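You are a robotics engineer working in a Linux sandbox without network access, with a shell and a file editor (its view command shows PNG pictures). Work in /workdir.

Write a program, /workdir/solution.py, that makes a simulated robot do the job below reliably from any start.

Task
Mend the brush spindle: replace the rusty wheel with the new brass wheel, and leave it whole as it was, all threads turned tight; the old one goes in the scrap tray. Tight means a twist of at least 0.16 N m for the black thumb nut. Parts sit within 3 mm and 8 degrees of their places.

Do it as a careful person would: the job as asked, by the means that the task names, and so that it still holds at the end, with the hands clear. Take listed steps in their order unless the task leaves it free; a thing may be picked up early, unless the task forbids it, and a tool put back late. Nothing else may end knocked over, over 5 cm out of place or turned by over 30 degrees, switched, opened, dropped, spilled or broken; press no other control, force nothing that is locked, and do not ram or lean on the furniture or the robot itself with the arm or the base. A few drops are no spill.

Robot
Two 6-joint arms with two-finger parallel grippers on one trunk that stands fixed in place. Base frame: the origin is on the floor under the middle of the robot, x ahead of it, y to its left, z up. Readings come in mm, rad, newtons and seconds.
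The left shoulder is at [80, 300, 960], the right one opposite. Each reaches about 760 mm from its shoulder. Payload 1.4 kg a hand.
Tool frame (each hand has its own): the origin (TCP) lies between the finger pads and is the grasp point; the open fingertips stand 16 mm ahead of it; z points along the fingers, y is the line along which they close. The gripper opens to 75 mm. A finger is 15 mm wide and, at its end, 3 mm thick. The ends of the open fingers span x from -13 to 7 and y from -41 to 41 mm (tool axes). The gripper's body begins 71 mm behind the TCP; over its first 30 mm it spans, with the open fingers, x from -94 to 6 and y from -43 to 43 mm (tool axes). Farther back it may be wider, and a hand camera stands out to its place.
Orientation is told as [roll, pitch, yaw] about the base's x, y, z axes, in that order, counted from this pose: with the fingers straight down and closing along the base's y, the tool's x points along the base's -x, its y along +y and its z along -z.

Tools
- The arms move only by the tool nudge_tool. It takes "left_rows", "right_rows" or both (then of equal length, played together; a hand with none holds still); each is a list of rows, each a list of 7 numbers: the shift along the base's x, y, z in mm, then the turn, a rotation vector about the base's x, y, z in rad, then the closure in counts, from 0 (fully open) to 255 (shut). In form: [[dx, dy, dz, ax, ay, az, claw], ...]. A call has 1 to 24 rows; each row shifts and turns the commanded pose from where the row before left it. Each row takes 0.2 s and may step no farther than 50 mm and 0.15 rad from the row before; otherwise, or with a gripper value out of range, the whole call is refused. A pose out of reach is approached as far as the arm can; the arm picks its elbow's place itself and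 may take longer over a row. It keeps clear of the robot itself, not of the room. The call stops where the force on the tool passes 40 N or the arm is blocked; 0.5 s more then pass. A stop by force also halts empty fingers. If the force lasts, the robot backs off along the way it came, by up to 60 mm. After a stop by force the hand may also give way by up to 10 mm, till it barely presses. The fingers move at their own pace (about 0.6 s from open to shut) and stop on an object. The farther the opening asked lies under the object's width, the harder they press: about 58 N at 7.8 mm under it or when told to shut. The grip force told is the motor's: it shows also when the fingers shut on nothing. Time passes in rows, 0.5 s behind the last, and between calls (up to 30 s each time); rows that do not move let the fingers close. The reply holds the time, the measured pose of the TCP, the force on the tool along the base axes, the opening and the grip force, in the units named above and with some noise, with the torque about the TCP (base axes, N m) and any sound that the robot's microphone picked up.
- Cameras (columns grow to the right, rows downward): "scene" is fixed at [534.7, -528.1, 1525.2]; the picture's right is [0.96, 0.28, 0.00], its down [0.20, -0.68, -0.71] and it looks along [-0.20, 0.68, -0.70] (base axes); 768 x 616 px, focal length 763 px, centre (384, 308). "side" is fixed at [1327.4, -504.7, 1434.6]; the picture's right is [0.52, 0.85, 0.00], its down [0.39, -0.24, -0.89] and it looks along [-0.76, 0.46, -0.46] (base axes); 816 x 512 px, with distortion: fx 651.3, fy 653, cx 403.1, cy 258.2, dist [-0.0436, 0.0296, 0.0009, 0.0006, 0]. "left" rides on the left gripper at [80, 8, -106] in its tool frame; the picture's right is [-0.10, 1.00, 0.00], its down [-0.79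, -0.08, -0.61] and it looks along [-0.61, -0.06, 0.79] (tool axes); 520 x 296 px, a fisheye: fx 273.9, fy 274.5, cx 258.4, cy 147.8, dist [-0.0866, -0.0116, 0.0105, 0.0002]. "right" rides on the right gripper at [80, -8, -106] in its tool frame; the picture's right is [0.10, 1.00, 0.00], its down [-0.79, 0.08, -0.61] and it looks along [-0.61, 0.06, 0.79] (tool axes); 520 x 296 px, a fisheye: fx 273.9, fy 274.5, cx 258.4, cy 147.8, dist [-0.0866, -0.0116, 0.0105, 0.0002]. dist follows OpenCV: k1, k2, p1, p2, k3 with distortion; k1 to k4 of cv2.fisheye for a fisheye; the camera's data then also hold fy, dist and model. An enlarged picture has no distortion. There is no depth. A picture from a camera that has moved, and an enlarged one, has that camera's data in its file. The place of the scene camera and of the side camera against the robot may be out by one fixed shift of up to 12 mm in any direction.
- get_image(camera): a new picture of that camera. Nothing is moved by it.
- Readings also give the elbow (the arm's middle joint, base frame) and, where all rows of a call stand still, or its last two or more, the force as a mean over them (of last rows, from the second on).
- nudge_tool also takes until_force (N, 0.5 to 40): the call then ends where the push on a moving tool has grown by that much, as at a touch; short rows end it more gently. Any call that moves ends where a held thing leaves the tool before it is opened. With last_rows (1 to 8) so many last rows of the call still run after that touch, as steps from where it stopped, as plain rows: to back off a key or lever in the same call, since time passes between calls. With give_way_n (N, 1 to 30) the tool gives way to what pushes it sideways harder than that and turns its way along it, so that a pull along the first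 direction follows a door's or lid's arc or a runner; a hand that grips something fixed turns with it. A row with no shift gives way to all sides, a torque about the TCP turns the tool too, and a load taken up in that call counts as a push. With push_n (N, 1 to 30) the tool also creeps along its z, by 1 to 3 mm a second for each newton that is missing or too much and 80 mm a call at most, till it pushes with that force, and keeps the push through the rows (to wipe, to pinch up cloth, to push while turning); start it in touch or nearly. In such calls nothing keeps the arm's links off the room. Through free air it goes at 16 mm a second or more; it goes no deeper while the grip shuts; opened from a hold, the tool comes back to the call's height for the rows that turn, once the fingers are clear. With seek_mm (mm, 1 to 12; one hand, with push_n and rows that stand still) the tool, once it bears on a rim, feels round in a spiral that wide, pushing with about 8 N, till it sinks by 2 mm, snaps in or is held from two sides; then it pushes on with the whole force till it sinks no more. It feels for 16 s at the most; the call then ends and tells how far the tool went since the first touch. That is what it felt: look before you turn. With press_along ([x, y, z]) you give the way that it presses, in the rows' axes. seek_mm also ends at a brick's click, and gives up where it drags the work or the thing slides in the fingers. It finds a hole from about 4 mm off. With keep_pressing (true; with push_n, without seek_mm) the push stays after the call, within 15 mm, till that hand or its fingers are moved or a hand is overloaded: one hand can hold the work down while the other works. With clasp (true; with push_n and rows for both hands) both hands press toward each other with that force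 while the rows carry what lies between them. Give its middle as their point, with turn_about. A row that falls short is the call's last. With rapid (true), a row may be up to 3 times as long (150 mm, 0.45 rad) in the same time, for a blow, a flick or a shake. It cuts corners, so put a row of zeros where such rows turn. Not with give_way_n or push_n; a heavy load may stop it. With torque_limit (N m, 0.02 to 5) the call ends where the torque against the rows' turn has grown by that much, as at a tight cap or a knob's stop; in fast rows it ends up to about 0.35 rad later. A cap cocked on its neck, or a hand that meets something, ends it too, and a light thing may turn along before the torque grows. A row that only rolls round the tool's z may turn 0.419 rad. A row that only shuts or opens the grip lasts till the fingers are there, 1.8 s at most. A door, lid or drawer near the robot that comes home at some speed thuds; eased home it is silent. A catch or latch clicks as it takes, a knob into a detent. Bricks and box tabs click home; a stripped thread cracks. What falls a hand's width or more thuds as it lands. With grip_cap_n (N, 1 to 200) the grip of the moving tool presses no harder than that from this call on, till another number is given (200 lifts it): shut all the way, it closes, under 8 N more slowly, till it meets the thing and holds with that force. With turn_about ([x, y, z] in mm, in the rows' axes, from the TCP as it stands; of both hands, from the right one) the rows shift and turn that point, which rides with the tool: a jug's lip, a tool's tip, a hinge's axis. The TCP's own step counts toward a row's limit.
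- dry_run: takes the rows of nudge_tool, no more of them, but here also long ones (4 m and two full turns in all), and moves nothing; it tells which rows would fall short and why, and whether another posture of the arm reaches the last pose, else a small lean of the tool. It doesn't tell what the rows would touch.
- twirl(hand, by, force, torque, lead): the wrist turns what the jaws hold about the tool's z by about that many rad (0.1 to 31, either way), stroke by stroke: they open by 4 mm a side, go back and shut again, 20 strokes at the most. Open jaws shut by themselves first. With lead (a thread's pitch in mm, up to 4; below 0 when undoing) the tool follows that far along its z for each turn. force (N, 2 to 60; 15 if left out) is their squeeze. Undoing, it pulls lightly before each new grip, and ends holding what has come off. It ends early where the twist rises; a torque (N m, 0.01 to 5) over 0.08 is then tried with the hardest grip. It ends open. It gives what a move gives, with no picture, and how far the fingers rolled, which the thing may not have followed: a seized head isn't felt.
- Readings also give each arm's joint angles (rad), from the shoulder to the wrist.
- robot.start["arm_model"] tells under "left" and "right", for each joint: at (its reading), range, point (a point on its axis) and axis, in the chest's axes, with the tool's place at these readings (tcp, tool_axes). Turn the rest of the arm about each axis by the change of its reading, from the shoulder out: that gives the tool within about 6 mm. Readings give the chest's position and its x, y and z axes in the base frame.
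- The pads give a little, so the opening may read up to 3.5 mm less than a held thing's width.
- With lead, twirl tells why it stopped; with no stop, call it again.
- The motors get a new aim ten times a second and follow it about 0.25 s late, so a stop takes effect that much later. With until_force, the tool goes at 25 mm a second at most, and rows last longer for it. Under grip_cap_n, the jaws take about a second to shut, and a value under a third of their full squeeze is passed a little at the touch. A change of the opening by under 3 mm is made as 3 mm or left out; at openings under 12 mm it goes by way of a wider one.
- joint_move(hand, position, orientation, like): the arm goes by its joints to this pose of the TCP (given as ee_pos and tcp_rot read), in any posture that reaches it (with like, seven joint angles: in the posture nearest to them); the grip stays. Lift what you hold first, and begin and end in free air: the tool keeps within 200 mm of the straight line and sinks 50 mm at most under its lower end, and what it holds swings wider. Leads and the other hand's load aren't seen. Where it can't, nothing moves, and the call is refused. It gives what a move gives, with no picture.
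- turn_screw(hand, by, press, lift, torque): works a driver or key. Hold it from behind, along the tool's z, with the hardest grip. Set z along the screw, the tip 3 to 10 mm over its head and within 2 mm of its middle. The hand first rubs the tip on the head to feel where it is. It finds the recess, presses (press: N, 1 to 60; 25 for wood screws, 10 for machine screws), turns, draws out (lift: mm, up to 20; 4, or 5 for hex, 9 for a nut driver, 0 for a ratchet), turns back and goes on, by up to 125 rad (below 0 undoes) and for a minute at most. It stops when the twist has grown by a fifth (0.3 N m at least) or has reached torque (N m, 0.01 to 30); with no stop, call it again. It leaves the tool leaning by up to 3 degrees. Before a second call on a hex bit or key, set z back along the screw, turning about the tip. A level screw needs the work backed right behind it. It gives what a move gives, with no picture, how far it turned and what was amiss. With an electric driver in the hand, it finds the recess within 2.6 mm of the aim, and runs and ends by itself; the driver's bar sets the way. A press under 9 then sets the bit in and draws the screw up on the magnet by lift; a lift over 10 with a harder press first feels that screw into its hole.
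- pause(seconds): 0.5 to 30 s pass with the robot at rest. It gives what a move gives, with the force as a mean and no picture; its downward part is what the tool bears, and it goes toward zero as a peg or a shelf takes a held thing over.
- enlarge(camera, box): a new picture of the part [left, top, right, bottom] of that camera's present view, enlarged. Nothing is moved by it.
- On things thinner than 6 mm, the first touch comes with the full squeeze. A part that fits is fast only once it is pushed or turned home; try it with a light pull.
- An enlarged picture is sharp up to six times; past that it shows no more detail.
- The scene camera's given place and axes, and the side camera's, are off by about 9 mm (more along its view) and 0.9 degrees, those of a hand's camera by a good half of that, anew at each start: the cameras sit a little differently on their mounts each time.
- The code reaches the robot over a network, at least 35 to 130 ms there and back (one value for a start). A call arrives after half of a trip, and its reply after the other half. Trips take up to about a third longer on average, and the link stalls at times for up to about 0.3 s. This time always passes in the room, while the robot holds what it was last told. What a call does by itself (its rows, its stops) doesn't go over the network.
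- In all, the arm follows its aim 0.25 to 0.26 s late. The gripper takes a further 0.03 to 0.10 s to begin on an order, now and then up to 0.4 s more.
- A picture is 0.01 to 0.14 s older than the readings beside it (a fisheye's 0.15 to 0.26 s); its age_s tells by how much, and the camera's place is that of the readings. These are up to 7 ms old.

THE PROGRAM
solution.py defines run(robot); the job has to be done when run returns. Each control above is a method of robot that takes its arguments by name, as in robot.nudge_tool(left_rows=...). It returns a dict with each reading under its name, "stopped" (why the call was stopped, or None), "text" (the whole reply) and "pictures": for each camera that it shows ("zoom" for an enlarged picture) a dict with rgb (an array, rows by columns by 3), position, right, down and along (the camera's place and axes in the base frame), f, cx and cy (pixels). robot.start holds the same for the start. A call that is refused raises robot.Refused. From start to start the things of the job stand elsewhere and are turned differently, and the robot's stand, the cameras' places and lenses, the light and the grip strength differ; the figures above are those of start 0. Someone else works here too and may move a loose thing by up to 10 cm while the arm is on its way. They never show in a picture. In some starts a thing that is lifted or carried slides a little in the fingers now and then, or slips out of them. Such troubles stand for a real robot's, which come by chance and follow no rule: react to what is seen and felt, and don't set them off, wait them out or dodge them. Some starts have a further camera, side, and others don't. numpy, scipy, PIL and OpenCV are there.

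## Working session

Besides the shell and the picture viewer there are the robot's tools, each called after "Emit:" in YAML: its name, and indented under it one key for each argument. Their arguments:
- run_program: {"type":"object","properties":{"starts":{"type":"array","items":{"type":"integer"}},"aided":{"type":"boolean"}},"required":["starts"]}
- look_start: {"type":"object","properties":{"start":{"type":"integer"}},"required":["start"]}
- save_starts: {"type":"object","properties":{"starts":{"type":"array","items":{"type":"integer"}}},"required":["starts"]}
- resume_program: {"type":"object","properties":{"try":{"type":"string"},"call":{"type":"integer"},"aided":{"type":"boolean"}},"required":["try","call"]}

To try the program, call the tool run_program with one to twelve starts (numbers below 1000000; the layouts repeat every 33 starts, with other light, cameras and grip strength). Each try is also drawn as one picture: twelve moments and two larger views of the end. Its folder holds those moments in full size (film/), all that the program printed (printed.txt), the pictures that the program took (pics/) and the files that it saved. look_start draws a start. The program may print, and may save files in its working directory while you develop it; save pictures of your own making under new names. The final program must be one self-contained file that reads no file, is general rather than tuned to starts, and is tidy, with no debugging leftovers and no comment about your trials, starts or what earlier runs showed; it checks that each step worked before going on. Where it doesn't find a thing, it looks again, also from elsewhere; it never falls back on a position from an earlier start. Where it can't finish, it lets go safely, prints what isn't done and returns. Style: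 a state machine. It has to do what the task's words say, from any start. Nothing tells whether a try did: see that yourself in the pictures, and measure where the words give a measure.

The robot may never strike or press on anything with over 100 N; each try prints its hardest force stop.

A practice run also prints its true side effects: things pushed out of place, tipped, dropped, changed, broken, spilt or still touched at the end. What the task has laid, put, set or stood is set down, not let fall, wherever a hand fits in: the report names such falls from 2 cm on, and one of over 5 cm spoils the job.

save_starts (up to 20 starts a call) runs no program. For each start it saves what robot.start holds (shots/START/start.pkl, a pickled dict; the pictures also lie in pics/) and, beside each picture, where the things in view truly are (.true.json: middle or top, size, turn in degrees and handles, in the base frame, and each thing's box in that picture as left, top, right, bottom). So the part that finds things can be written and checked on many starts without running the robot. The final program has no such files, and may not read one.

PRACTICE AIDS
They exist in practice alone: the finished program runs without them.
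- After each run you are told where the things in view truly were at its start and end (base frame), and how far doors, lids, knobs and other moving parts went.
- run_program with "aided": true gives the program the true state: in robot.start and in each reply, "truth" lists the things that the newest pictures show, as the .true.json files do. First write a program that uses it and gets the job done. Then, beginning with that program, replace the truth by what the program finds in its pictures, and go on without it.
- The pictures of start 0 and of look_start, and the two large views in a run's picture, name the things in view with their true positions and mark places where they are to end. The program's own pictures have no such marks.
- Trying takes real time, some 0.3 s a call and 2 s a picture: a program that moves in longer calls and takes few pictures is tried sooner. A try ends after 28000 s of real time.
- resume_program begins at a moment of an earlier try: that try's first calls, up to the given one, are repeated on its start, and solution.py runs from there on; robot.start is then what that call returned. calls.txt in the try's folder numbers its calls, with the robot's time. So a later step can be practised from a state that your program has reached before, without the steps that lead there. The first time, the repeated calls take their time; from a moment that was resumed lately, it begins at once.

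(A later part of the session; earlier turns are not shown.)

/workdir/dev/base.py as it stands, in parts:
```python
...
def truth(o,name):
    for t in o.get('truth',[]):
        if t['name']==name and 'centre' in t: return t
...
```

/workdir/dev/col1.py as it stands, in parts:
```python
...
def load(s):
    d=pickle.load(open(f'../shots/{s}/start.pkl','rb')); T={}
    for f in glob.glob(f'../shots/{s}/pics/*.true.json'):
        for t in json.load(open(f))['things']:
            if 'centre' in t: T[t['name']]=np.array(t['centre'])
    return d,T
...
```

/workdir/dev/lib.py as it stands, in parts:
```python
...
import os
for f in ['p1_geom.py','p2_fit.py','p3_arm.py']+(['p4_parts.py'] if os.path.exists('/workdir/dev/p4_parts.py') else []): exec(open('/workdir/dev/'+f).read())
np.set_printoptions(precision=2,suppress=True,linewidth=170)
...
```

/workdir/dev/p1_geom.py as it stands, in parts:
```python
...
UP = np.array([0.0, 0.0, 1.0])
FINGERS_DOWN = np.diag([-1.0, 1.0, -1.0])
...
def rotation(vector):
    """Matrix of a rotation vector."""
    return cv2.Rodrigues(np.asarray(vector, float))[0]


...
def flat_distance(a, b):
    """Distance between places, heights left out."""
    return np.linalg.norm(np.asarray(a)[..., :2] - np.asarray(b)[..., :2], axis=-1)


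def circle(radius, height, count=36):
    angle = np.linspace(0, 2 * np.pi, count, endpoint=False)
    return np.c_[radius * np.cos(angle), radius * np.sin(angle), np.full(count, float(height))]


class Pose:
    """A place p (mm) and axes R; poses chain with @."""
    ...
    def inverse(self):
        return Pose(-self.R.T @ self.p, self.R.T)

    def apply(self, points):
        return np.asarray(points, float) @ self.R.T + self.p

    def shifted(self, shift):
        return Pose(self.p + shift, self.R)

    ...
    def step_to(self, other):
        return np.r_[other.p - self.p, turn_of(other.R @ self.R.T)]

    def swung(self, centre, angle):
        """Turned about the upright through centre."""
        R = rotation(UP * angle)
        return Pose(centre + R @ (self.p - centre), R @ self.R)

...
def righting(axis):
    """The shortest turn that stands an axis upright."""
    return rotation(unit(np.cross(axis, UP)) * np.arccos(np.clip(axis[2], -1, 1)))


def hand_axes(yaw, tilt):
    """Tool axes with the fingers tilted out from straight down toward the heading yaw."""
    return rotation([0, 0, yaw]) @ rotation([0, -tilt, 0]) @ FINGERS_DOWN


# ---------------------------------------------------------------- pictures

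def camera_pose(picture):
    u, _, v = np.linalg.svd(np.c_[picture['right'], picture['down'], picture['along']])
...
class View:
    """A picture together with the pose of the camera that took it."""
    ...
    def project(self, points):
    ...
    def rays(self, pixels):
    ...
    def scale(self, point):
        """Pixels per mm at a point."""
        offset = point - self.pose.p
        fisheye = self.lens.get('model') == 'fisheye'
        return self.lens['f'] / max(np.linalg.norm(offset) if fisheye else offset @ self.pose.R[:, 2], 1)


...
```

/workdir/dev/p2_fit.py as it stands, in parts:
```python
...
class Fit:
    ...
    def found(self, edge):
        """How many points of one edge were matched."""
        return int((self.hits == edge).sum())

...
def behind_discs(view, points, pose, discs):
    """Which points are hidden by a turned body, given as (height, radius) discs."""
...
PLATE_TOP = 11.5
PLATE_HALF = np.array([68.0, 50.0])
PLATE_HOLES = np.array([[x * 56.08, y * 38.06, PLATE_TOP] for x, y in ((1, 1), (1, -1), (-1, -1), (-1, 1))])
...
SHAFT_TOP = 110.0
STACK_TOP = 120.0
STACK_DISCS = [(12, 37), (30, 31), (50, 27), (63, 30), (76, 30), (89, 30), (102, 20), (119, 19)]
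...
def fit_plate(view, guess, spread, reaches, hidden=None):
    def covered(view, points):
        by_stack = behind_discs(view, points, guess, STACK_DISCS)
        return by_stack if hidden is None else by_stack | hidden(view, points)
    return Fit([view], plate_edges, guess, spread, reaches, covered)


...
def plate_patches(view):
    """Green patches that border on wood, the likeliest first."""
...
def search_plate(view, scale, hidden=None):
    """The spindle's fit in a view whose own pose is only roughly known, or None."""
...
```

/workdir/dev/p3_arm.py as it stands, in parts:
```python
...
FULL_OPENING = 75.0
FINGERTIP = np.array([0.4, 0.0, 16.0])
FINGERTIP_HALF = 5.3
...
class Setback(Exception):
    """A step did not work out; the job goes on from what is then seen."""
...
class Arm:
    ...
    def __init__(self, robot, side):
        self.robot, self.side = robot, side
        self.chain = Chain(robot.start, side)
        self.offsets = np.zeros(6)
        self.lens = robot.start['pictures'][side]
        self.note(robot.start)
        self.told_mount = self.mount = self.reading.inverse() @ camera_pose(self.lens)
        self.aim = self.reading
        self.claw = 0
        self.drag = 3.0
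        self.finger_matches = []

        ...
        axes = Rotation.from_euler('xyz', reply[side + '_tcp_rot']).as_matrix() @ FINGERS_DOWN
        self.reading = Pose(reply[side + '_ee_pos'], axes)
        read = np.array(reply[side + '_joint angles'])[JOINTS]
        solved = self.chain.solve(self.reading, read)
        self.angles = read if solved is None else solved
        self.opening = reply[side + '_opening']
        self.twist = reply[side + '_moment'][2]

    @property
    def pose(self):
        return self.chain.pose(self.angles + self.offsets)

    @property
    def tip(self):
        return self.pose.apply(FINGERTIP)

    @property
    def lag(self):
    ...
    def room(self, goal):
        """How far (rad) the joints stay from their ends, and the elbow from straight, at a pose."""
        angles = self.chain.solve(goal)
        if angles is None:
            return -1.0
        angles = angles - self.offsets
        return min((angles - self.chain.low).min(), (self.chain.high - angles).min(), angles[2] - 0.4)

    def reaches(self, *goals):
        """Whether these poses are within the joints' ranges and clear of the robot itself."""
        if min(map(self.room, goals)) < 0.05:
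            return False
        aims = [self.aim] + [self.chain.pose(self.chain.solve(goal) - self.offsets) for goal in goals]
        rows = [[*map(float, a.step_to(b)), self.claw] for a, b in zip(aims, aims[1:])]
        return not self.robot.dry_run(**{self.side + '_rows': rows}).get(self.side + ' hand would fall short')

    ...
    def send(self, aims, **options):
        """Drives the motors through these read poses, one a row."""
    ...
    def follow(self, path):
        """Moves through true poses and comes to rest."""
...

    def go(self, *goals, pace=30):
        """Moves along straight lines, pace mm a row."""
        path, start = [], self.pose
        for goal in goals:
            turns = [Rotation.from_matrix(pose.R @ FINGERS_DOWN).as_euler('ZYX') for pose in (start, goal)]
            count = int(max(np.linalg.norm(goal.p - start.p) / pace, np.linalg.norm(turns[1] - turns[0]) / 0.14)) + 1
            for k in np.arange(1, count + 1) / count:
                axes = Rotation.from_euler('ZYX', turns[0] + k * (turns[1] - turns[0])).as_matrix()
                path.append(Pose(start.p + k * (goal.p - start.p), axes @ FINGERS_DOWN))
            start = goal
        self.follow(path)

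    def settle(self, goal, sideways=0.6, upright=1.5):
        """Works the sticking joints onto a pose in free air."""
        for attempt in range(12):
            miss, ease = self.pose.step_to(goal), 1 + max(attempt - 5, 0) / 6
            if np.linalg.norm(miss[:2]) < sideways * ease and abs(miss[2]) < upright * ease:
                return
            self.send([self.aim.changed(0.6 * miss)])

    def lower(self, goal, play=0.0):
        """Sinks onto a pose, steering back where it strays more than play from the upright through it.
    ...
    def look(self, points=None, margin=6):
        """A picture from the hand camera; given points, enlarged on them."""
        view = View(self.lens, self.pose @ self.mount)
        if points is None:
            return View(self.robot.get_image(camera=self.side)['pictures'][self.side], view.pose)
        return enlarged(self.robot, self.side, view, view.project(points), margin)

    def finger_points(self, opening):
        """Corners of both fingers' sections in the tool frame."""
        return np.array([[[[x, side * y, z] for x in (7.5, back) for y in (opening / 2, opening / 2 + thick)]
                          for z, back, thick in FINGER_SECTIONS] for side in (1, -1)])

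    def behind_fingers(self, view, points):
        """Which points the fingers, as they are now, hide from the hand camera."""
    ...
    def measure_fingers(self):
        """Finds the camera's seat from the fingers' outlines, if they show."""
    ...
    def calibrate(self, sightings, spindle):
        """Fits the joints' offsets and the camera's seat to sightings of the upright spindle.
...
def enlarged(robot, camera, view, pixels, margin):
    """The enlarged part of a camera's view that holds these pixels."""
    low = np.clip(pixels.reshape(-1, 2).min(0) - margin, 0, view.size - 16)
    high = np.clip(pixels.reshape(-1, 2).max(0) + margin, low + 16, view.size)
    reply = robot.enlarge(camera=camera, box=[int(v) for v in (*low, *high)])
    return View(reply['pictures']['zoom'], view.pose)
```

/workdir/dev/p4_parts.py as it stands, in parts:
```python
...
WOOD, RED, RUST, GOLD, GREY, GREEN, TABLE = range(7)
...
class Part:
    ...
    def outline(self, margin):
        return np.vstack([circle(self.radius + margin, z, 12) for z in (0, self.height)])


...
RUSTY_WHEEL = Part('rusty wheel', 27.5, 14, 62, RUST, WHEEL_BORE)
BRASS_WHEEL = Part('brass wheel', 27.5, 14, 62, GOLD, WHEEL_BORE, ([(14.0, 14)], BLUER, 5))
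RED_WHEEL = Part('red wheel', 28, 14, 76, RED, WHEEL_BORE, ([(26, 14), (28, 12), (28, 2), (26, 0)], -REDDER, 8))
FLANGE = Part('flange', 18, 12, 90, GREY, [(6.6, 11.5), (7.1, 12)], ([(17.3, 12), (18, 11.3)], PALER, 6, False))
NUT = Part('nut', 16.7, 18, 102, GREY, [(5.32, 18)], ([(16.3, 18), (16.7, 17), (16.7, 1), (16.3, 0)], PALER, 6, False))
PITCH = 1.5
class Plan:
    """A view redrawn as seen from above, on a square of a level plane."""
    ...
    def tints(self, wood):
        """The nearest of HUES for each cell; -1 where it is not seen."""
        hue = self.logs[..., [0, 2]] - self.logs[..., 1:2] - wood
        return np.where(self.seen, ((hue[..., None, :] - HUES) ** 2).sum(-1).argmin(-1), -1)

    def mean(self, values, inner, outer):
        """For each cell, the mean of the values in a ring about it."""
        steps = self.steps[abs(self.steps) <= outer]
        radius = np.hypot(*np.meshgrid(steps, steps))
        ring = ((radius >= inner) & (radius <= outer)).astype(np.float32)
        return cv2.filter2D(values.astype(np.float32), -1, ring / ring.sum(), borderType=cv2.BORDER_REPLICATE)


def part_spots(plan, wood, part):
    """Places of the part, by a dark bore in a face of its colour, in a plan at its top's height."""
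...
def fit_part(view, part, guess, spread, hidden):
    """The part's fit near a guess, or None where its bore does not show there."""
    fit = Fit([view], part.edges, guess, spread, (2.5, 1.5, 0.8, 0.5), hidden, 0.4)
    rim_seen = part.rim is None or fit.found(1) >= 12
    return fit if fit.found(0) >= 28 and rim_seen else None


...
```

```bash
cd /workdir/dev; python3 - <<'E'
s=open('p3_arm.py').read()
a=s.index("    def go(self"); b=s.index("    def settle(")
s=s[:a]+'''    def go(self, *goals, pace=30):
        """Moves along straight lines, pace mm a row."""
        corners = (self.pose,) + goals
        self.follow([pose for start, goal in zip(corners, goals) for pose in line(start, goal, pace)])

'''+s[b:]
open('p3_arm.py','w').write(s)
s=open('p1_geom.py').read()
s=s.replace('''

# ---------------------------------------------------------------- pictures''','''

def line(start, goal, pace):
    """Tool poses after start up to goal, at most pace mm apart."""
    first, last = (Rotation.from_matrix(pose.R @ FINGERS_DOWN).as_euler('ZYX') for pose in (start, goal))
    turn = (last - first + np.pi) % (2 * np.pi) - np.pi if abs(last[0] - first[0]) > 4.4 else last - first
    count = int(max(np.linalg.norm(goal.p - start.p) / pace, np.linalg.norm(turn) / 0.14)) + 1
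    return [Pose(start.p + k * (goal.p - start.p), Rotation.from_euler('ZYX', first + k * turn).as_matrix() @ FINGERS_DOWN)
            for k in np.arange(1, count + 1) / count]


# ---------------------------------------------------------------- pictures''')
s=s.replace("    turn = (last - first + np.pi) % (2 * np.pi) - np.pi if abs(last[0] - first[0]) > 4.4 else last - first\n","    turn = last - first\n")
a=s.index("    def swung("); b=s.index("    @property\n    def yaw")
s=s[:a]+s[b:]
open('p1_geom.py','w').write(s)
E
cat > p5_hand.py <<'E'


# ---------------------------------------------------------------- what a hand can do

LEAST_TILT, MOST_TILT = 0.26, 0.76
HOVER, TRAVEL = 42.0, 145.0
CARRY_GRIP = 40
# Turn from the heading, slant of the sight line, height of the fingertips.
SPINDLE_VIEWS = [(0, 0.6, 190), (0.7, 0.62, 170), (-0.7, 0.62, 170), (0, 0.85, 160), (0, 0.42, 165),
                 (1.2, 0.6, 155), (-1.2, 0.6, 155)]
# Turn from the heading to the spindle, distance from the shoulder.
LOOKOUTS = [(0, 360), (0.6, 310), (-0.55, 400), (-0.1, 270), (-0.3, 520), (0.45, 480), (-1.0, 330)]


def hand_at(point, yaw, tilt):
    """The tool pose that brings the middle between the fingertips to a point."""
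    axes = hand_axes(yaw, tilt)
    return Pose(point - axes @ FINGERTIP, axes)


class Hand(Arm):
    """An arm together with what it has seen of the bench, all in its own frame."""

    def __init__(self, robot, side):
        super().__init__(robot, side)
        self.spindle = self.bench = self.wood = None
        self.places = {}
        self.held = self.hold = None

    @property
    def tilt(self):
        return np.arccos(-self.pose.R[2, 2])

    def hidden(self, view, points):
        """Which points the fingers and their load hide."""
        hidden = self.behind_fingers(view, points)
        return hidden | behind_discs(view, points, self.pose @ self.hold, self.held.discs) if self.held else hidden

    def covered(self, view, points):
        """Which points the hand or the spindle hides."""
        return self.hidden(view, points) | behind_discs(view, points, self.spindle, STACK_DISCS)

    # ---- ways and stances

    def clearance(self, pose, opening, others=()):
        """The least gap between the hand, with its load, and the spindle or the other parts."""
        corners = self.finger_points(opening)
        shares = np.linspace(0, 1, 4)[:, None, None, None, None]
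        sections = corners[..., :2, :] + shares * (corners[..., 2:, :] - corners[..., :2, :])
        points = [sections, (sections[:, :, 1:] + sections[:, :, :-1]) / 2,
                  [[x, y, -71] for x in np.linspace(-94, 6, 6) for y in (-20, 0, 20)],
                  self.mount.p + circle(20, 0, 8), self.mount.p * [0.5, 1, 1], self.mount.p + [10, 0, 15]]
        if self.held:
            points.append(self.hold.apply(self.held.outline(0)))
        points = pose.apply(np.vstack([np.reshape(group, (-1, 3)) for group in points]))
        local = self.spindle.inverse().apply(points)
        gaps = [(np.linalg.norm(np.maximum(abs(local[:, :2]) - PLATE_HALF, 0), axis=1), local[:, 2] - PLATE_TOP)]
        gaps += [(flat_distance(local, [0, 0]) - radius, local[:, 2] - top) for top, radius in STACK_DISCS]
        gaps += [(flat_distance(points, self.places[part]) - part.radius, local[:, 2] - part.height)
                 for part in others]
        return min(np.hypot(np.maximum(aside, 0), np.maximum(above, 0)).min() for aside, above in gaps)

    def raised(self, pose, height):
        return pose.shifted(UP * max(self.bench + height - pose.apply(FINGERTIP)[2], 0))

    def travel(self, goal):
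        """Goes up, across as low as the spindle allows, and down."""
        for height in (HOVER, 75, 110, TRAVEL):
            start, end = self.raised(self.pose, height), self.raised(goal, height)
            if min(self.clearance(pose, self.opening) for pose in [start] + line(start, end, 15)) > 20:
                break
        if start.p[2] > self.pose.p[2] + 5:
            self.go(start, pace=10)
        self.go(end, goal)

    def retire(self):
        """Draws back in front of its shoulder."""
        home = Pose(self.chain.shoulder + [220, 0, 40], hand_axes(0, 0.1))
        self.go(home) if self.bench is None else self.travel(home)

    def least_tilt(self, *points):
        """How far the fingers must tilt outward for their tips to reach these points."""
        for tilt in np.arange(LEAST_TILT, MOST_TILT + 0.2, 0.05):
            if min(self.room(hand_at(point, self.chain.heading(point), tilt)) for point in points) > 0.07:
                return tilt
        raise Setback('the %s arm does not reach that far' % self.side)

    def stance(self, place, opening, tilt, part=None):
        """A tool pose at a place on the bench that is in reach and keeps clear of all else."""
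        others = [other for other in self.places if other is not part]
        ways = sorted(itertools.product(np.arange(min(tilt, MOST_TILT), MOST_TILT + 0.01, 0.1), np.arange(-4, 5) * 0.4),
                      key=lambda way: 3 * way[0] + abs(way[1]))
        poses = [hand_at(place + UP * 2, self.chain.heading(place) + turn, tilt) for tilt, turn in ways]
        for pose in sorted(poses, key=lambda pose: -min(self.clearance(pose, opening, others), 10)):
            if self.reaches(pose.shifted(UP * HOVER), pose):
                return pose
        raise Setback('the %s hand finds no stance' % self.side)

    def viewpoint(self, point, turn=0.0, slant=0.6, height=TRAVEL + 10):
        """A pose in reach from which the camera sees a point short of the fingers, or None."""
        ways = sorted(itertools.product(np.arange(0.3, 1.2, 0.06), (0, 0.6, -0.6, 1.2, -1.2)),
                      key=lambda way: abs(way[0] - slant) + abs(way[1]) / 2)
        for slant, swing in ways:
            yaw = self.chain.heading(point) + turn + swing
            pose = hand_at(point + UP * height, yaw, max(slant - 0.36, 0))
            eye, ahead = (pose @ self.mount).p - point, rotation(UP * yaw)[:, 0]
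            pose = pose.shifted(-ahead * (eye[2] * np.tan(slant) + eye @ ahead))
            if flat_distance(pose.p, self.chain.shoulder) > 170 and self.reaches(pose):
                return pose
        return None

    def lookouts(self, near=None):
        """Moves to one place after another to search from, and gives the view from each."""
        wishes = [] if near is None else [(near, 0, 0.55, 170)]
        for turn, distance in LOOKOUTS:
            way = rotation(UP * (self.chain.heading(self.spindle.p) + turn))[:, 0]
            wishes.append((self.chain.shoulder * [1, 1, 0] + way * distance + UP * self.bench, 0, 0.5, 235))
        wishes += [(self.spindle.p, turn, 0.45, 200) for turn in (1.3, -1.3)]
        for wish in wishes:
            pose = self.viewpoint(*wish)
            if pose:
                self.travel(pose)
                yield self.look()

    # ---- the spindle

    def adopt_spindle(self, pose):
        """Takes a fit of the spindle as upright through the shaft's top, with the least turn."""
        yaw = pose.yaw if self.spindle is None else self.spindle.yaw + (
            (pose.yaw - self.spindle.yaw + np.pi / 2) % np.pi - np.pi / 2)
        self.spindle = Pose(pose.apply(UP * SHAFT_TOP) - UP * SHAFT_TOP, rotation(UP * yaw))

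    def spot_spindle(self):
        """Searches the hand camera's and the fixed cameras' whole views for the spindle."""
        fixed = [name for name in ('scene', 'side') if name in self.robot.start['pictures']]
        for heading in (None, 0, -0.5, 0.5, -1.0, 1.0):
            if heading is not None:
                self.go(Pose(self.chain.shoulder + rotation(UP * heading) @ [250, 0, 60], hand_axes(heading, 0.2)))
            for camera in [self.side] + fixed:
                view = self.look() if camera == self.side else View(
                    self.robot.get_image(camera=camera)['pictures'][camera])
                for patch in plate_patches(view)[:2]:
                    zoom = enlarged(self.robot, camera, view, patch, np.ptp(patch, axis=0).max() / 4)
                    span = np.ptp(zoom.project(view.pose.p + view.rays(patch)), axis=0).max()
                    fit = search_plate(zoom, span / np.linalg.norm(1.8 * PLATE_HALF))
                    if fit:
                        return self.adopt_spindle(fit.pose)
        raise Setback('the spindle is not in sight')

    def sight_spindle(self, *wish):
        """Views the whole plate from a viewpoint; gives the view and the plate's pose in it, or None."""
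        pose = self.viewpoint(self.spindle.p, *wish)
        if pose is None:
            return None
        self.go(pose) if self.bench is None else self.travel(pose)
        view = self.look(self.spindle.apply(np.vstack([PLATE_HOLES * [1.35, 1.5, 1], circle(20, STACK_TOP)])), 8)
        fit = fit_plate(view, self.spindle, [4, 4, 4, 0.02, 0.02, 0.02], (4, 2, 1, 0.7), self.hidden)
        if fit.share < 0.7 or fit.count < 65:
            fit = search_plate(view, view.scale(self.spindle.p), self.hidden)
        if fit is None:
            self.spot_spindle()
            return None
        flipped = np.cos(fit.pose.yaw - self.spindle.yaw) < 0
        self.adopt_spindle(fit.pose)
        return view, fit.pose @ Pose(R=rotation(UP * np.pi * flipped))

    def learn(self, count):
        """Views the spindle from several sides, and so learns its place and the arm's own errors."""
        sightings = []
        self.grip(FULL_OPENING)
        for wish in SPINDLE_VIEWS * 3:
            sighted = self.sight_spindle(*wish)
            if sighted is None:
                continue
            view, pose = sighted
            logs = Plan(view, pose.p, 120, 3, self.covered)
            hues = (logs.logs[..., [0, 2]] - logs.logs[..., 1:2])[logs.seen]
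            self.wood = np.median(hues[(hues[:, 0] > 0.08) & (hues[:, 0] < 0.45)], axis=0)
            sightings.append((self.angles, view.pose.inverse() @ pose))
            if len(self.finger_matches) < 2:
                self.measure_fingers()
            while (spindle := self.calibrate(sightings, pose)) is None:
                del sightings[0]
            self.spindle = spindle
            if len(sightings) >= count and self.finger_matches:
                self.bench = spindle.p[2]
                return
        raise Setback('the %s arm cannot measure the spindle' % self.side)

    def refind_spindle(self):
        """Takes a fresh look at the spindle from afar; gives the view."""
        for wish in SPINDLE_VIEWS:
            sighted = self.sight_spindle(*wish)
            if sighted:
                return sighted[0]
        raise Setback('the spindle is not in sight')

    def track_spindle(self):
        """Corrects the spindle's place from right above it; gives the view."""
        view = self.look(self.spindle.apply(np.vstack([PLATE_HOLES * [1.2, 1.3, 1], circle(22, STACK_TOP + 8)])))
        fit = fit_plate(view, self.spindle, [3, 3, 2, 0.002, 0.002, 0.03], (4, 2, 1, 0.7), self.hidden)
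        trace('track', fit.count, round(fit.share, 2), self.spindle.step_to(fit.pose)[:3], fit.doubt[:3])
        if fit.share < 0.6 or fit.count < 25:
            raise Setback('the spindle is not where it was')
        self.adopt_spindle(fit.pose)
        return view

    def height_on_shaft(self, view, part):
        """The height of the part's lower face, where it is the topmost on the shaft; else None."""
        if part is NUT:
            fits = [fit_part(view, NUT, self.spindle.shifted(UP * height), [0.1, 0.1, 4, 0.002, 0.002, 0], self.hidden)
                    for height in (102, 105, 108, 111)]
            fit = max(fits, key=lambda fit: fit.count if fit else 0)
            return fit and fit.pose.p[2] - self.spindle.p[2]
        shaft = [(height, 8) for height in range(62, 112, 4)]
        for height in np.arange(SHAFT_TOP + 2, part.seat - 1, -2):
            plan = Plan(view, self.spindle.p + UP * (height + part.height), part.radius, 1.5,
                        lambda view, points: self.hidden(view, points) | behind_discs(view, points, self.spindle, shaft))
            radius = flat_distance(plan.points, self.spindle.p)
            face = plan.seen & (radius > 9) & (radius < part.radius - 4)
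            if face.sum() > 50 and (plan.tints(self.wood)[face] == part.tint).mean() > 0.8:
                trace('on shaft', part.name, height)
                return part.seat if height < part.seat + 9 else height - 4
        return None

    # ---- loose parts

    def sight_part(self, part, place):
        """The pose of a part that lies near a place, from an enlarged picture, or None."""
        view = self.look(place + part.outline(14))
        plan = Plan(view, place + UP * part.height, part.radius + 30, 1, self.covered)
        for spot, lean in itertools.product(part_spots(plan, self.wood, part)[:2], (0.005, 0.3)):
            fit = fit_part(view, part, Pose(spot), [3, 3, 0.5 + 10 * lean, lean, lean, 0], self.behind_fingers)
            if fit:
                return fit.pose
        return None

    def spot_part(self, part, view):
        """Looks for a part in a wide view and notes its place; tells whether it is there."""
        centre = view.pose.p * [1, 1, 0] + UP * (self.bench + part.height)
        for spot in part_spots(Plan(view, centre, 450, 1.5, self.covered), self.wood, part)[:3]:
            taken = [flat_distance(spot, place) < 15 for other, place in self.places.items() if other is not part]
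            pose = None if any(taken) and part.tint != GREY else self.sight_part(part, spot)
            if pose:
                self.places[part] = pose.p * [1, 1, 0] + UP * self.bench
                return True
        return False

    def find(self, part):
        if not any(self.spot_part(part, view) for view in self.lookouts(self.places.pop(part, None))):
            raise Setback('the %s is not in sight' % part.name)

    def pick(self, part, tilt):
        """Takes a part up from the bench, with the fingertips right down on what it lies on."""
        opening = min(2 * part.radius + 16, FULL_OPENING)
        self.grip(opening)
        for attempt in range(4):
            if attempt or part not in self.places:
                self.find(part)
            place = self.places[part]
            stance = self.stance(place, opening, max(tilt, self.least_tilt(place, place + UP * HOVER)), part)
            self.travel(stance.shifted(UP * HOVER))
            seen = self.sight_part(part, place)
            if seen and flat_distance(seen.p, place) < 14:
                break
        else:
            raise Setback('the %s does not stay in its place' % part.name)
        for _ in range(3):
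            self.lower(stance.shifted((seen.p - place) * [1, 1, 0] - UP * 20))
            floor = self.tip - UP * FINGERTIP_HALF * np.sin(self.tilt)
            seen = self.sight_part(part, floor)
            trace('touch', part.name, floor[2] - self.bench, seen and seen.p - floor)
            if seen is None or flat_distance(seen.p, floor) > 14:
                raise Setback('the %s is not between the fingers' % part.name)
            if abs((seen.p - floor) * [1, 1, 0] @ self.pose.R / [2.2, 4, 9]).max() < 1:
                break
            self.go(self.pose.shifted(UP * 14), pace=7)
        self.clasp(part, seen.p[2])
        del self.places[part]
        self.go(self.pose.shifted(UP * HOVER), pace=8)
        self.check_hold()

    def clasp(self, part, height, force=CARRY_GRIP):
        """Shuts the fingers on a part whose lower face is at that height."""
        self.grip(0, grip_cap_n=force)
        self.send([self.aim] * 2)
        if abs(self.opening - 2 * part.radius + 1) > 2.5 + (part is not NUT):
            self.grip(2 * part.radius + 14)
            raise Setback('the fingers missed the %s' % part.name)
        self.held, self.hold = part, self.pose.inverse() @ Pose(self.tip * [1, 1, 0] + UP * height)

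    def check_hold(self):
        """Measures how the load lies in the fingers; tells whether it could be seen."""
        part, guess = self.held, self.pose @ self.hold
        if self.opening < 2 * part.radius - 8:
            raise Setback('the %s has slipped out' % part.name)
        view = self.look(guess.apply(part.outline(10)))
        plan = Plan(view, guess.p + UP * part.height, part.radius + 22, 1, self.behind_fingers)
        spots = [guess.p] + list(part_spots(plan, self.wood, part)[:2])
        for rock in (0, 0.25, -0.25, 0.5, -0.5):
            axes = rotation(self.pose.R[:, 1] * rock) @ guess.R
            starts = [Pose(spot + (guess.R - axes)[:, 2] * part.height, axes) for spot in spots]
            fits = [fit_part(view, part, start, [4, 4, 4, 0.15, 0.15, 0.15], self.behind_fingers) for start in starts]
            if any(fits):
                fit = max(filter(None, fits), key=lambda fit: fit.count)
                trace('hold', part.name, fit.found(0), fit.found(1), guess.step_to(fit.pose)[:3], np.degrees(fit.pose.lean))
                self.hold = self.pose.inverse() @ fit.pose
                return True
        trace('hold', part.name, 'not seen')
        return False

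    def carrying(self, point, turn=0.0):
        """The tool pose that has the load stand upright on a point."""
        axes = hand_axes(self.chain.heading(point) + turn, 0)
        axes = righting(axes @ self.hold.R[:, 2]) @ axes
        return Pose(point - axes @ self.hold.p, axes)

    def put(self, place, stance, gap):
        """Sets the load down on a place and opens the fingers by gap; gives whether it stood firm there."""
        part = self.held
        self.travel(stance.shifted(UP * HOVER))
        self.check_hold()
        self.lower(stance.shifted((place - (stance @ self.hold).p) * [1, 1, 0] - UP * 16))
        rest = self.pose @ self.hold
        height = min(rest.apply(part.outline(0))[:, 2].min(), self.tip[2]) - place[2]
        trace('put', part.name, height, rest.p - place)
        if height > 8:
            self.go(self.pose.shifted(UP * HOVER), pace=10)
            return False
        self.places[part] = rest.p * [1, 1, 0] + UP * place[2]
        self.let_go(gap)
        self.go(self.pose.shifted(UP * HOVER), pace=10)
        return True

    def let_go(self, gap=14):
        self.grip(2 * self.held.radius + gap)
        self.held = None
E
cat > p6_job.py <<'E'


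# ---------------------------------------------------------------- the job

OLD_STACK = [RUSTY_WHEEL, RED_WHEEL, FLANGE, NUT]
NEW_STACK = [BRASS_WHEEL, RED_WHEEL, FLANGE, NUT]
GRIP_DEPTH = {RUSTY_WHEEL: 1.5, BRASS_WHEEL: 1.5, RED_WHEEL: 3.8, FLANGE: 2.8, NUT: 5.0}
SWING = 1.55
TWIST_GRIP = 30
TIGHT = 0.16
MOST_SETBACKS = 14


class Job:
    """The state machine: each state does one step and gives the next state."""

    def __init__(self, robot):
        self.left, self.right = Hand(robot, 'left'), Hand(robot, 'right')
        self.stack = list(OLD_STACK)
        self.board = self.board_centre = self.tray = None
        self.scrapped = self.tight = self.regrip = False
        self.setbacks = 0

    def run(self):
        state = self.choose
        while state:
            try:
                trace('STATE', state.__name__, job=self)
                state = state()
            except (Setback, self.left.robot.Refused) as setback:
                print('Setback:', setback)
                self.setbacks += 1
                state = self.recover if self.setbacks <= MOST_SETBACKS else self.give_up

    def choose(self):
        if self.board is None:
            return self.survey
        if self.right.held:
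            return self.lay_in_tray
        if self.left.held:
            wanted = RUSTY_WHEEL not in self.stack and self.left.held is NEW_STACK[len(self.stack)]
            return self.mount if wanted and not self.regrip else self.park
        if RUSTY_WHEEL in self.stack:
            return self.unscrew if NUT in self.stack else self.take_off
        if not self.scrapped:
            return self.take_scrap
        if len(self.stack) < len(NEW_STACK):
            return self.fetch
        return self.finish if self.tight else self.tighten

    # ---- getting to know the bench

    def survey(self):
        hand = self.left
        self.right.retire()
        hand.spot_spindle()
        hand.learn(7)
        trace('learnt', hand.spindle.p, np.degrees(hand.offsets), hand.told_mount.step_to(hand.mount)[:3], hand.wood)
        self.board_centre, self.board = hand.spindle.p, False
        for view in itertools.islice(hand.lookouts(), 3):
            self.map_board(view)
            if BRASS_WHEEL not in hand.places:
                hand.spot_part(BRASS_WHEEL, view)
        return self.choose

    def map_board(self, view):
        """Notes where the view shows bare wood; gives the cells and how far each lies from all else."""
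        plan = Plan(view, self.board_centre, 480, 4, self.left.covered)
        self.board = np.where(plan.seen, plan.tints(self.left.wood) == WOOD, self.board)
        return plan.points, 4 * ndimage.distance_transform_edt(ndimage.median_filter(self.board, 3))

    def free_place(self, part, cells, space):
        """A free place on the board: for the rusty wheel near the right arm, else near the spindle."""
        hand = self.left
        for other, place in hand.places.items():
            space = np.minimum(space, flat_distance(cells, place) - other.radius - 12)
        from_spindle, from_shoulder = (flat_distance(cells, p) for p in (hand.spindle.p, hand.chain.shoulder))
        if part is RUSTY_WHEEL:
            cost = flat_distance(cells, self.right.chain.shoulder) - 1.5 * np.minimum(space, 62)
        else:
            cost = from_spindle + 0.3 * from_shoulder - 2 * np.minimum(space, 66)
        cost = cost + 3 * np.maximum(150 - from_spindle, 0) + 3 * np.maximum(260 - from_shoulder, 0)
        cost[space < part.radius + 14] = np.inf
        while np.isfinite(cost.min()):
            place = cells.reshape(-1, 3)[cost.argmin()]
            if hand.room(hand_at(place + UP * HOVER, hand.chain.heading(place), hand.tilt)) > 0.08:
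                return place
            cost[flat_distance(cells, place) < 12] = np.inf
        raise Setback('there is no room for the %s' % part.name)

    # ---- taking apart

    def shaft_pose(self, height, turn=0.0):
        """The left tool's pose with the fingertips at a height on the spindle's axis."""
        hand = self.left
        tilt = hand.least_tilt(hand.spindle.p + UP * TRAVEL)
        return hand_at(hand.spindle.p + UP * height, hand.chain.heading(hand.spindle.p) + turn, tilt)

    def straddle(self, part, turn=0.0):
        """Brings the open fingers round the topmost part; gives the part's height."""
        hand = self.left
        hand.grip(2 * part.radius + 14)
        if flat_distance(hand.tip, hand.spindle.p) < 6 and part is NUT and hand.tip[2] < hand.bench + STACK_TOP:
            hand.go(self.shaft_pose(hand.tip[2] - hand.spindle.p[2], turn))
        else:
            hand.travel(self.shaft_pose(TRAVEL, turn))
        height = hand.height_on_shaft(hand.track_spindle(), part)
        if height is None:
            raise Setback('the %s is not on the shaft' % part.name)
        goal = self.shaft_pose(height + GRIP_DEPTH[part], turn)
        if hand.pose.p[2] > goal.p[2] + 25:
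            hand.go(goal.shifted(UP * 18), pace=10)
        if hand.pose.p[2] > goal.p[2] + 5 and hand.lower(goal.shifted(UP)) > 4:
            raise Setback('the fingers do not get round the %s' % part.name)
        hand.settle(goal, 0.8)
        return height

    def twist(self, start, end):
        """Turns the gripped nut about the shaft, along its thread."""
        hand = self.left
        centre, grip = hand.spindle.p * [1, 1, 0] + UP * hand.tip[2], hand.pose
        tilt, heading = hand.tilt, hand.chain.heading(hand.spindle.p)
        turns = np.linspace(start, end, int(abs(end - start) / 0.14) + 2)[1:]
        hand.follow([hand_at(centre + UP * (turn - start) * PITCH / (2 * np.pi), heading + turn, tilt) for turn in turns])

    def comes_off(self):
        """Pulls lightly on the gripped nut; where it does not follow alone, eases off again."""
        hand = self.left
        aim, low, base = hand.aim, hand.tip[2], hand.spindle.p[2]
        while hand.tip[2] < low + 3 and -hand.lag < hand.drag + 5:
            hand.send([hand.aim.shifted(UP * 2)])
        trace('pull', hand.tip[2] - low, hand.lag, hand.drag)
        if hand.tip[2] >= low + 3:
            hand.track_spindle()
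            if hand.spindle.p[2] < base + 1.5:
                return True
            hand.lower(hand.pose.shifted(UP * (low - hand.tip[2])))
        else:
            hand.send([aim])
        return False

    def unscrew(self):
        hand, heights = self.left, []
        for _ in range(18):
            height = self.straddle(NUT, -SWING)
            heights.append(height)
            stuck = len(heights) > 2 and height < min(heights[-3] + 0.6, SHAFT_TOP - 2)
            hand.clasp(NUT, hand.spindle.p[2] + height, TWIST_GRIP * (1 + stuck))
            self.twist(-SWING, SWING)
            trace('stroke', round(height, 2), hand.twist, hand.tip - hand.spindle.p)
            if height + SWING * PITCH / np.pi > SHAFT_TOP - 0.5 and self.comes_off():
                return self.lift_off
            hand.let_go()
        raise Setback('the nut does not come off')

    def take_off(self):
        hand, part = self.left, self.stack[-1]
        height = self.straddle(part)
        hand.clasp(part, hand.spindle.p[2] + height)
        return self.lift_off

    def lift_off(self):
        hand = self.left
        self.stack.pop()
        top = hand.raised(hand.pose, TRAVEL)
        hand.go(top.shifted((hand.spindle.p - (hand.pose @ hand.hold).p) * [1, 1, 0]), pace=6)
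        hand.check_hold()
        hand.track_spindle()
        return self.choose

    def park(self):
        hand, part = self.left, self.left.held
        tilt = hand.tilt
        place = self.free_place(part, *self.map_board(hand.look()))
        for _ in range(3):
            stance = hand.stance(place, 2 * part.radius + 14, tilt)
            stance = stance.shifted(UP * (place[2] - (stance @ hand.hold).p[2]))
            hand.travel(stance.shifted(UP * 100))
            cells, space = self.map_board(hand.look())
            if space.ravel()[flat_distance(cells, place).argmin()] > part.radius + 10 and hand.put(place, stance, 14):
                self.regrip = False
                return self.choose
            space[flat_distance(cells, place) < 50] = 0
            place = self.free_place(part, cells, space)
        raise Setback('the %s cannot be set down' % part.name)

    # ---- the scrap

    def sight_tray(self, view, near=None):
        hand = self.right
        centre = (view.pose.p if near is None else near) * [1, 1, 0] + UP * hand.bench
        return find_tray(view, centre, 520 if near is None else 200, hand.wood, hand.hidden)

    def find_tray(self):
        hand = self.right
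        for view in hand.lookouts(self.tray):
            place = self.sight_tray(view)
            pose = None if place is None else hand.viewpoint(place, 0, 0.7, 130)
            if pose:
                hand.travel(pose)
                self.tray = self.sight_tray(hand.look(), place)
                if self.tray is not None:
                    trace('tray', self.tray)
                    return
        raise Setback('the scrap tray is not in sight')

    def take_scrap(self):
        hand = self.right
        self.left.retire()
        if hand.bench is None:
            hand.spindle = self.left.spindle
            hand.learn(4)
            trace('learnt', hand.spindle.p, np.degrees(hand.offsets), hand.told_mount.step_to(hand.mount)[:3], hand.wood)
        for part, place in self.left.places.items():
            hand.places.setdefault(part, (hand.spindle @ self.left.spindle.inverse()).apply(place))
        self.left.places.pop(RUSTY_WHEEL, None)
        if self.tray is None:
            self.find_tray()
        hand.pick(RUSTY_WHEEL, hand.least_tilt(self.tray, self.tray + UP * HOVER) - 0.05)
        return self.choose

    def lay_in_tray(self):
        hand = self.right
        stance = self.tray_stance()
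        hand.travel(stance.shifted(UP * 70 - rotation(UP * hand.chain.heading(self.tray))[:, 0] * 50))
        place = self.sight_tray(hand.look(), self.tray)
        trace('tray again', place)
        if place is None:
            self.find_tray()
            return self.lay_in_tray
        moved, self.tray = flat_distance(place, self.tray) > 15, place
        if moved:
            return self.lay_in_tray
        if not hand.put(place, self.tray_stance(), 8):
            raise Setback('the rusty wheel does not go into the tray')
        return self.check_scrap

    def tray_stance(self):
        hand = self.right
        tilt = max(hand.tilt, hand.least_tilt(self.tray, self.tray + UP * HOVER))
        stance = hand_at(self.tray, hand.chain.heading(self.tray), tilt)
        return stance.shifted(self.tray - (stance @ hand.hold).p)

    def check_scrap(self):
        hand = self.right
        hand.grip(FULL_OPENING)
        hand.travel(hand.viewpoint(self.tray, 0, 0.7, 130) or hand.pose)
        tray, wheel = self.sight_tray(hand.look(), self.tray), hand.sight_part(RUSTY_WHEEL, hand.places[RUSTY_WHEEL])
        trace('scrap', tray, wheel and wheel.p)
        if tray is None or wheel is None or flat_distance(tray, wheel.p) > 32 or wheel.lean > 0.15:
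            self.tray = tray
            raise Setback('the rusty wheel does not lie in the tray')
        self.scrapped = True
        hand.retire()
        return self.choose

    # ---- putting together

    def fetch(self):
        hand = self.left
        hand.pick(NEW_STACK[len(self.stack)], hand.least_tilt(hand.spindle.p + UP * TRAVEL))
        return self.choose

    def mount(self):
        hand, part = self.left, self.left.held
        turn = SWING if part is NUT else 0
        hand.travel(hand.carrying(hand.spindle.p + UP * TRAVEL, turn))
        hand.track_spindle()
        seen = hand.check_hold()
        tip = hand.hold.inverse().apply(FINGERTIP)
        if not seen or (hand.pose @ hand.hold).lean > 0.14 or np.hypot(*tip[:2]) > 5 or not 0 < tip[2] < 7:
            self.regrip = True
            raise Setback('the %s has slid in the fingers' % part.name)
        seat = SHAFT_TOP - 2 if part is NUT else part.seat
        for shift in [np.zeros(3)] + list(circle(1.2, 0, 4)) + list(circle(2.2, 0, 7)):
            def pose(height):
                return hand.carrying(hand.spindle.p + shift + UP * height, turn)
            hand.lower(pose(SHAFT_TOP + 3))
            trace('over', hand.pose.step_to(pose(SHAFT_TOP + 3))[:3])
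            left = hand.lower(pose(seat - 6), 0.4) - 6
            trace('down', part.name, round(left, 1), hand.pose.step_to(pose(seat))[:3], hand.drag)
            if left < (1.5 if part is NUT else 3):
                break
            hand.go(pose(SHAFT_TOP + 18), pace=8)
            hand.check_hold()
        else:
            raise Setback('the %s does not go onto the shaft' % part.name)
        if part is NUT:
            return self.start_thread
        hand.let_go()
        self.stack.append(part)
        hand.go(self.shaft_pose(TRAVEL), pace=10)
        if hand.height_on_shaft(hand.track_spindle(), part) != part.seat:
            raise Setback('the %s is not on its seat' % part.name)
        return self.choose

    def start_thread(self):
        hand = self.left
        self.twist(SWING, -SWING)
        trace('started', hand.twist, (hand.pose @ hand.hold).p - hand.spindle.p)
        if self.comes_off():
            raise Setback('the nut has not caught the thread')
        hand.let_go()
        self.stack.append(NUT)
        return self.choose

    def tighten(self):
        hand, idle = self.left, []
        for _ in range(20):
            height = self.straddle(NUT, SWING)
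            hand.clasp(NUT, hand.spindle.p[2] + height, TWIST_GRIP)
            near = height < NUT.seat + 1.3
            turns, twists = np.linspace(SWING, -SWING, 16 if near else 4), []
            for start, end in zip(turns, turns[1:]):
                self.twist(start, end)
                twists.append(hand.twist)
                if near and sum(twist > np.median(idle or [0.08]) + TIGHT for twist in twists) >= 3:
                    self.tight = True
                    break
            trace('stroke', round(height, 2), np.array(twists), hand.tip - hand.spindle.p)
            idle += [] if near else twists
            hand.let_go()
            if self.tight:
                return self.choose
        raise Setback('the nut does not get tight')

    def finish(self):
        hand = self.left
        hand.go(self.shaft_pose(TRAVEL), pace=10)
        height = hand.height_on_shaft(hand.track_spindle(), NUT)
        trace('final', height)
        if height is None or abs(height - NUT.seat) > 1:
            self.tight = False
            raise Setback('the nut is not on its seat')
        hand.retire()
        print('The spindle is mended and the rusty wheel lies in the scrap tray.')
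        return None

    # ---- when a step fails

    def recover(self):
        return None

    def give_up(self):
        return None


def run(robot):
    Job(robot).run()
E
cat > devlog.py <<'E'


# ---- development only
import pickle as _pickle, traceback as _tb, sys as _sys, base64 as _b64, zlib as _zl
np.set_printoptions(precision=2,suppress=True,linewidth=190)
class _Logged:
    def __init__(s,robot): s._r=robot; s.start=robot.start; s.Refused=robot.Refused; s.log=[]; s.tag=''; s.last=robot.start; s.truth={}; s.job=None; s.n=0
    def __getattr__(s,name):
        def call(**k):
            o=getattr(s._r,name)(**k); s.n+=1
            if 'left_ee_pos' in o: s.last=o
            for t in o.get('truth',[]):
                if 'centre' in t: s.truth[t['name']]=t
            extra=None
            if s.job and k.get('camera') in('left','right'):
                h=getattr(s.job,k['camera']); c=h.pose@h.mount
                extra=dict(cam=(c.p,c.R),tool=(h.pose.p,h.pose.R),opening=h.opening,spindle=h.spindle and (h.spindle.p,h.spindle.R),wood=h.wood,held=h.held and h.held.name,hold=h.hold and (h.hold.p,h.hold.R),by=[f.name for f in _tb.extract_stack()[-6:-1]],truth=dict(s.truth))
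            if o.get('stopped'): print('   !! stopped',s.n,o['stopped'])
            for key in o:
                if 'sound' in key or 'heard' in key: print('   !! sound',s.n,o[key])
            s.log.append((name,s.tag,k,{a:b for a,b in o.items() if a!='pictures'},o['pictures'],extra))
            return o
        return call
_R=None; _SNAP={}
def _enc(x):
    if isinstance(x,Part): return ('Part',x.name)
    if isinstance(x,_Logged): return ('Robot',)
    if isinstance(x,(Pose,Chain,Hand,Job)): return ('Obj',type(x).__name__,{k:_enc(v) for k,v in x.__dict__.items() if k not in('finger_matches',)})
    if isinstance(x,dict): return ('Dict',[(_enc(k),_enc(v)) for k,v in x.items()])
    if isinstance(x,list): return ('List',[_enc(v) for v in x])
    if isinstance(x,np.ndarray) and x.ndim==3: return ('Zeros',x.shape)
    return ('Val',x)
def _dec(x):
    k=x[0]
    if k=='Part': return next(p for p in OLD_STACK+NEW_STACK if p.name==x[1])
    if k=='Robot': return _R
    if k=='Obj':
        o=object.__new__(globals()[x[1]]); o.__dict__.update({a:_dec(b) for a,b in x[2].items()})
        if x[1]=='Hand': o.finger_matches=[]
        return o
    if k=='Dict': return {_dec(a):_dec(b) for a,b in x[1]}
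    if k=='List': return [_dec(v) for v in x[1]]
    if k=='Zeros': return np.zeros(x[1],np.uint8)
    return x[1]
def trace(*a,job=None):
    if job:
        _R.job=job; _R.tag=a[1]
        if a[1]=='choose': return
        _SNAP[_R.n]=(a[1],_enc(job))
        print('==',_R.n,'t=%.0f'%_R.last['t'],a[1],[p.name.split()[0] for p in job.stack],job.left.held and job.left.held.name)
    else: print('  ',_R.n,*[round(float(v),2) if isinstance(v,(float,np.floating)) else v for v in a])
def show(*names):
    return [(n.split()[0],t['centre'],t['yaw'],t['tilt']) for n,t in _R.truth.items() if any(n.startswith(m) for m in names)]
_run=run
def run(robot):
    global _R
    _R=r=_Logged(robot)
    try:
        if 'RESUME' in globals():
            n,name,state,cams=_pickle.loads(_zl.decompress(_b64.b64decode(RESUME))); r.n=n
            job=r.job=_dec(state); r.start=dict(robot.start,pictures={c:None for c in cams})
            if 'resumed' in globals(): resumed(r,job,name)
            else: job.run(getattr(job,name))
        else: _run(r)
    except Exception: _tb.print_exc(file=_sys.stdout)
    finally: _pickle.dump((robot.start,r.log,globals().get('DEV'),_SNAP),open('log.pkl','wb'))
E
sed -i 's/    def run(self):\n        state = self.choose//' p6_job.py; python3 - <<'E'
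s=open('p6_job.py').read()
s=s.replace("""    def run(self):
        state = self.choose
""","""    def run(self, state=None):
        state = state or self.choose
""")
open('p6_job.py','w').write(s)
E
cat > build.py <<'E'
import sys,pickle,zlib,base64
# build.py [run_dir call [extra.py]]
src=''.join(open('/workdir/dev/'+f).read() for f in['p1_geom.py','p2_fit.py','p4_parts.py','p3_arm.py','p5_hand.py','p6_job.py','devlog.py'])
a=sys.argv[1:]
if len(a)>=2:
    st,log,D,snap=pickle.load(open(f'/workdir/runs/{a[0]}/log.pkl','rb')); n=int(a[1]); name,state=snap[n]
    src+='\nRESUME=%r\n'%base64.b64encode(zlib.compress(pickle.dumps((n,name,state,['scene','side','left','right'])))).decode(); a=a[2:]
for f in a: src+='\n'+open('/workdir/dev/'+f).read()
open('/workdir/solution.py','w').write(src); compile(src,'s','exec')
E
python3 build.py
```

```text
(no output)
```

Emit:
run_program:
  starts: [0]
  aided: true

```text
start 0: the program ran to its end; ended at 436 s after 370 calls; force stops 0; side effects: bs board is still touched; picture: runs/010_start0/film.png
truly, at the start (base frame, mm): brass wheel middle [326.0, 192.0, 756.0], turned -11.0 degrees; red scouring wheel middle [445.0, 226.0, 832.0], turned -45.0 degrees; silver clamp flange middle [445.0, 226.0, 845.0], turned -45.0 degrees; black thumb nut middle [445.0, 226.0, 860.0], turned -45.0 degrees; rusty wheel middle [445.0, 226.0, 818.0], turned -45.0 degrees; scrap tray top [547.0, -78.0, 744.0], turned -44.0 degrees; funnel middle [438.0, -509.0, 872.0], turned -5.0 degrees; dark hardboard middle [364.0, 272.0, 744.0], turned -45.0 degrees; scrap tray middle [547.0, -78.0, 751.0], turned -44.0 degrees; green brush spindle middle [445.0, 226.0, 804.0], turned -45.0 degrees; waste jar middle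 [615.0, -573.0, 884.0], turned -55.0 degrees; lid middle [615.0, -573.0, 954.0], turned -55.0 degrees; brush spindle leaflet middle [518.0, 545.0, 873.0], turned -47.0 degrees
truly, at the end (base frame, mm): brass wheel middle [326.0, 192.0, 756.0], turned -11.0 degrees; red scouring wheel middle [422.0, 78.0, 756.0], turned -66.0 degrees; silver clamp flange middle [393.0, 364.0, 755.0], turned -29.0 degrees; black thumb nut middle [319.0, 304.0, 758.0], turned 20.0 degrees; rusty wheel middle [529.0, 141.0, 756.0], turned -58.0 degrees; scrap tray top [547.0, -78.0, 744.0], turned -44.0 degrees; green brush spindle middle [446.0, 226.0, 804.0], turned -45.0 degrees; folded grey t-shirt middle [721.0, 66.0, 771.0], turned -44.0 degrees; folded grey t-shirt middle [725.0, 58.0, 750.0], turned -46.0 degrees; scrap tray middle [547.0, -78.0, 751.0], turned -44.0 degrees; dark hardboard middle [364.0, 272.0, 744.0], turned -45.0 degrees; brush spindle leaflet middle [518.0, 545.0, 873.0], turned -47.0 degrees; teal t-shirt middle [163.0, 676.0, 779.0], its own corners (two of the hem, then the upper outer ends) [[211.0, 665.0, 745.0], [157.0, 667.0, 745.0], [101.0, 777.0, 745.0], [167.0, 723.0, 745.0]], the middle of its top edge [155.0, 713.0, 802.0], 16% lying open
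03 [  0.47  -0.11 111.87]
   104 track 97 1.0 [ 0.33  0.39 -0.26] [0.07 0.08 0.13]
   109 stroke 105.95 -0.07 [ -0.39   0.01 111.73]
   113 track 97 1.0 [-0.04 -0.18 -0.14] [0.07 0.08 0.13]
   118 stroke 106.71 -0.03 [ -0.29  -0.4  112.96]
   122 track 97 1.0 [-0.11 -0.73  0.19] [0.07 0.08 0.13]
   128 stroke 107.48 -0.06 [  0.5    1.04 112.35]
   132 track 97 1.0 [0.24 0.22 0.03] [0.07 0.08 0.13]
   137 stroke 108.14 0.03 [  0.62   1.45 113.67]
   141 track 97 1.0 [-0.1   0.1   0.13] [0.06 0.08 0.12]
   146 stroke 108.92 -0.01 [  0.68   0.9  116.28]
   150 pull 4.47 -1.77 2.91
   151 track 97 1.0 [0.26 0.58 0.17] [0.07 0.08 0.13]
== 151 t=228 lift_off ['rusty', 'red', 'flange', 'nut'] nut
   153 hold nut 48 22 [ 0.46  0.16 -0.12] 1.46
   154 track 97 1.0 [-0.14  0.18 -0.01] [0.07 0.08 0.14]
== 154 t=230 park ['rusty', 'red', 'flange'] nut
   160 hold nut 48 18 [-0.64  0.08  0.38] 1.55
   179 put nut -1.14 [ 0.15  0.34 -0.52]
== 181 t=254 take_off ['rusty', 'red', 'flange'] None
   185 track 85 1.0 [ 1.57 -1.27 -0.22] [0.09 0.06 0.18]
   185 on shaft flange 96.0
== 197 t=272 lift_off ['rusty', 'red', 'flange'] flange
   199 hold flange 33 33 [-1.3   0.2  -0.35] 0.22
   200 track 86 1.0 [0.   0.33 0.25] [0.09 0.06 0.17]
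== 200 t=274 park ['rusty', 'red'] flange
   206 hold flange 35 34 [-0.39  0.    0.29] 0.57
   224 put flange 0.5 [-0.15  0.3   0.57]
== 226 t=297 take_off ['rusty', 'red'] None
   230 track 77 1.0 [ 0.26 -0.13 -0.48] [0.1  0.07 0.19]
   230 on shaft red wheel 84.0
== 241 t=314 lift_off ['rusty', 'red'] red wheel
   243 hold red wheel 48 32 [-1.73  0.3  -0.26] 0.13
   244 track 84 1.0 [0.03 0.57 0.47] [0.09 0.06 0.18]
== 244 t=317 park ['rusty'] red wheel
   250 hold red wheel 48 30 [0.05 0.04 0.02] 0.7
   269 put red wheel 1.77 [ 0.77 -1.74  1.94]
== 271 t=340 take_off ['rusty'] None
   275 track 78 1.0 [ 0.01  0.35 -0.19] [0.1  0.06 0.19]
   275 on shaft rusty wheel 70.0
== 286 t=358 lift_off ['rusty'] rusty wheel
   288 hold rusty wheel 48 0 [ 0.01 -0.06 -0.42] 0.04
   289 track 85 1.0 [0.12 0.08 0.2 ] [0.09 0.06 0.18]
== 289 t=362 park [] rusty wheel
   295 hold rusty wheel 47 0 [-1.06 -0.28  1.49] 3.47
   313 put rusty wheel 2.68 [-0.35  0.04  4.36]
== 315 t=384 take_scrap [] None
   332 learnt [433.44 226.85 751.83] [-0.    0.    0.35  2.99  0.15 -1.56] [ 1.42  3.07 -0.08] [ 0.26 -0.35]
   338 tray [530.5  -82.27 746.83]
   370 touch rusty wheel 1.13 None
Setback: the rusty wheel is not between the fingers
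== 370 t=436 recover [] None
```

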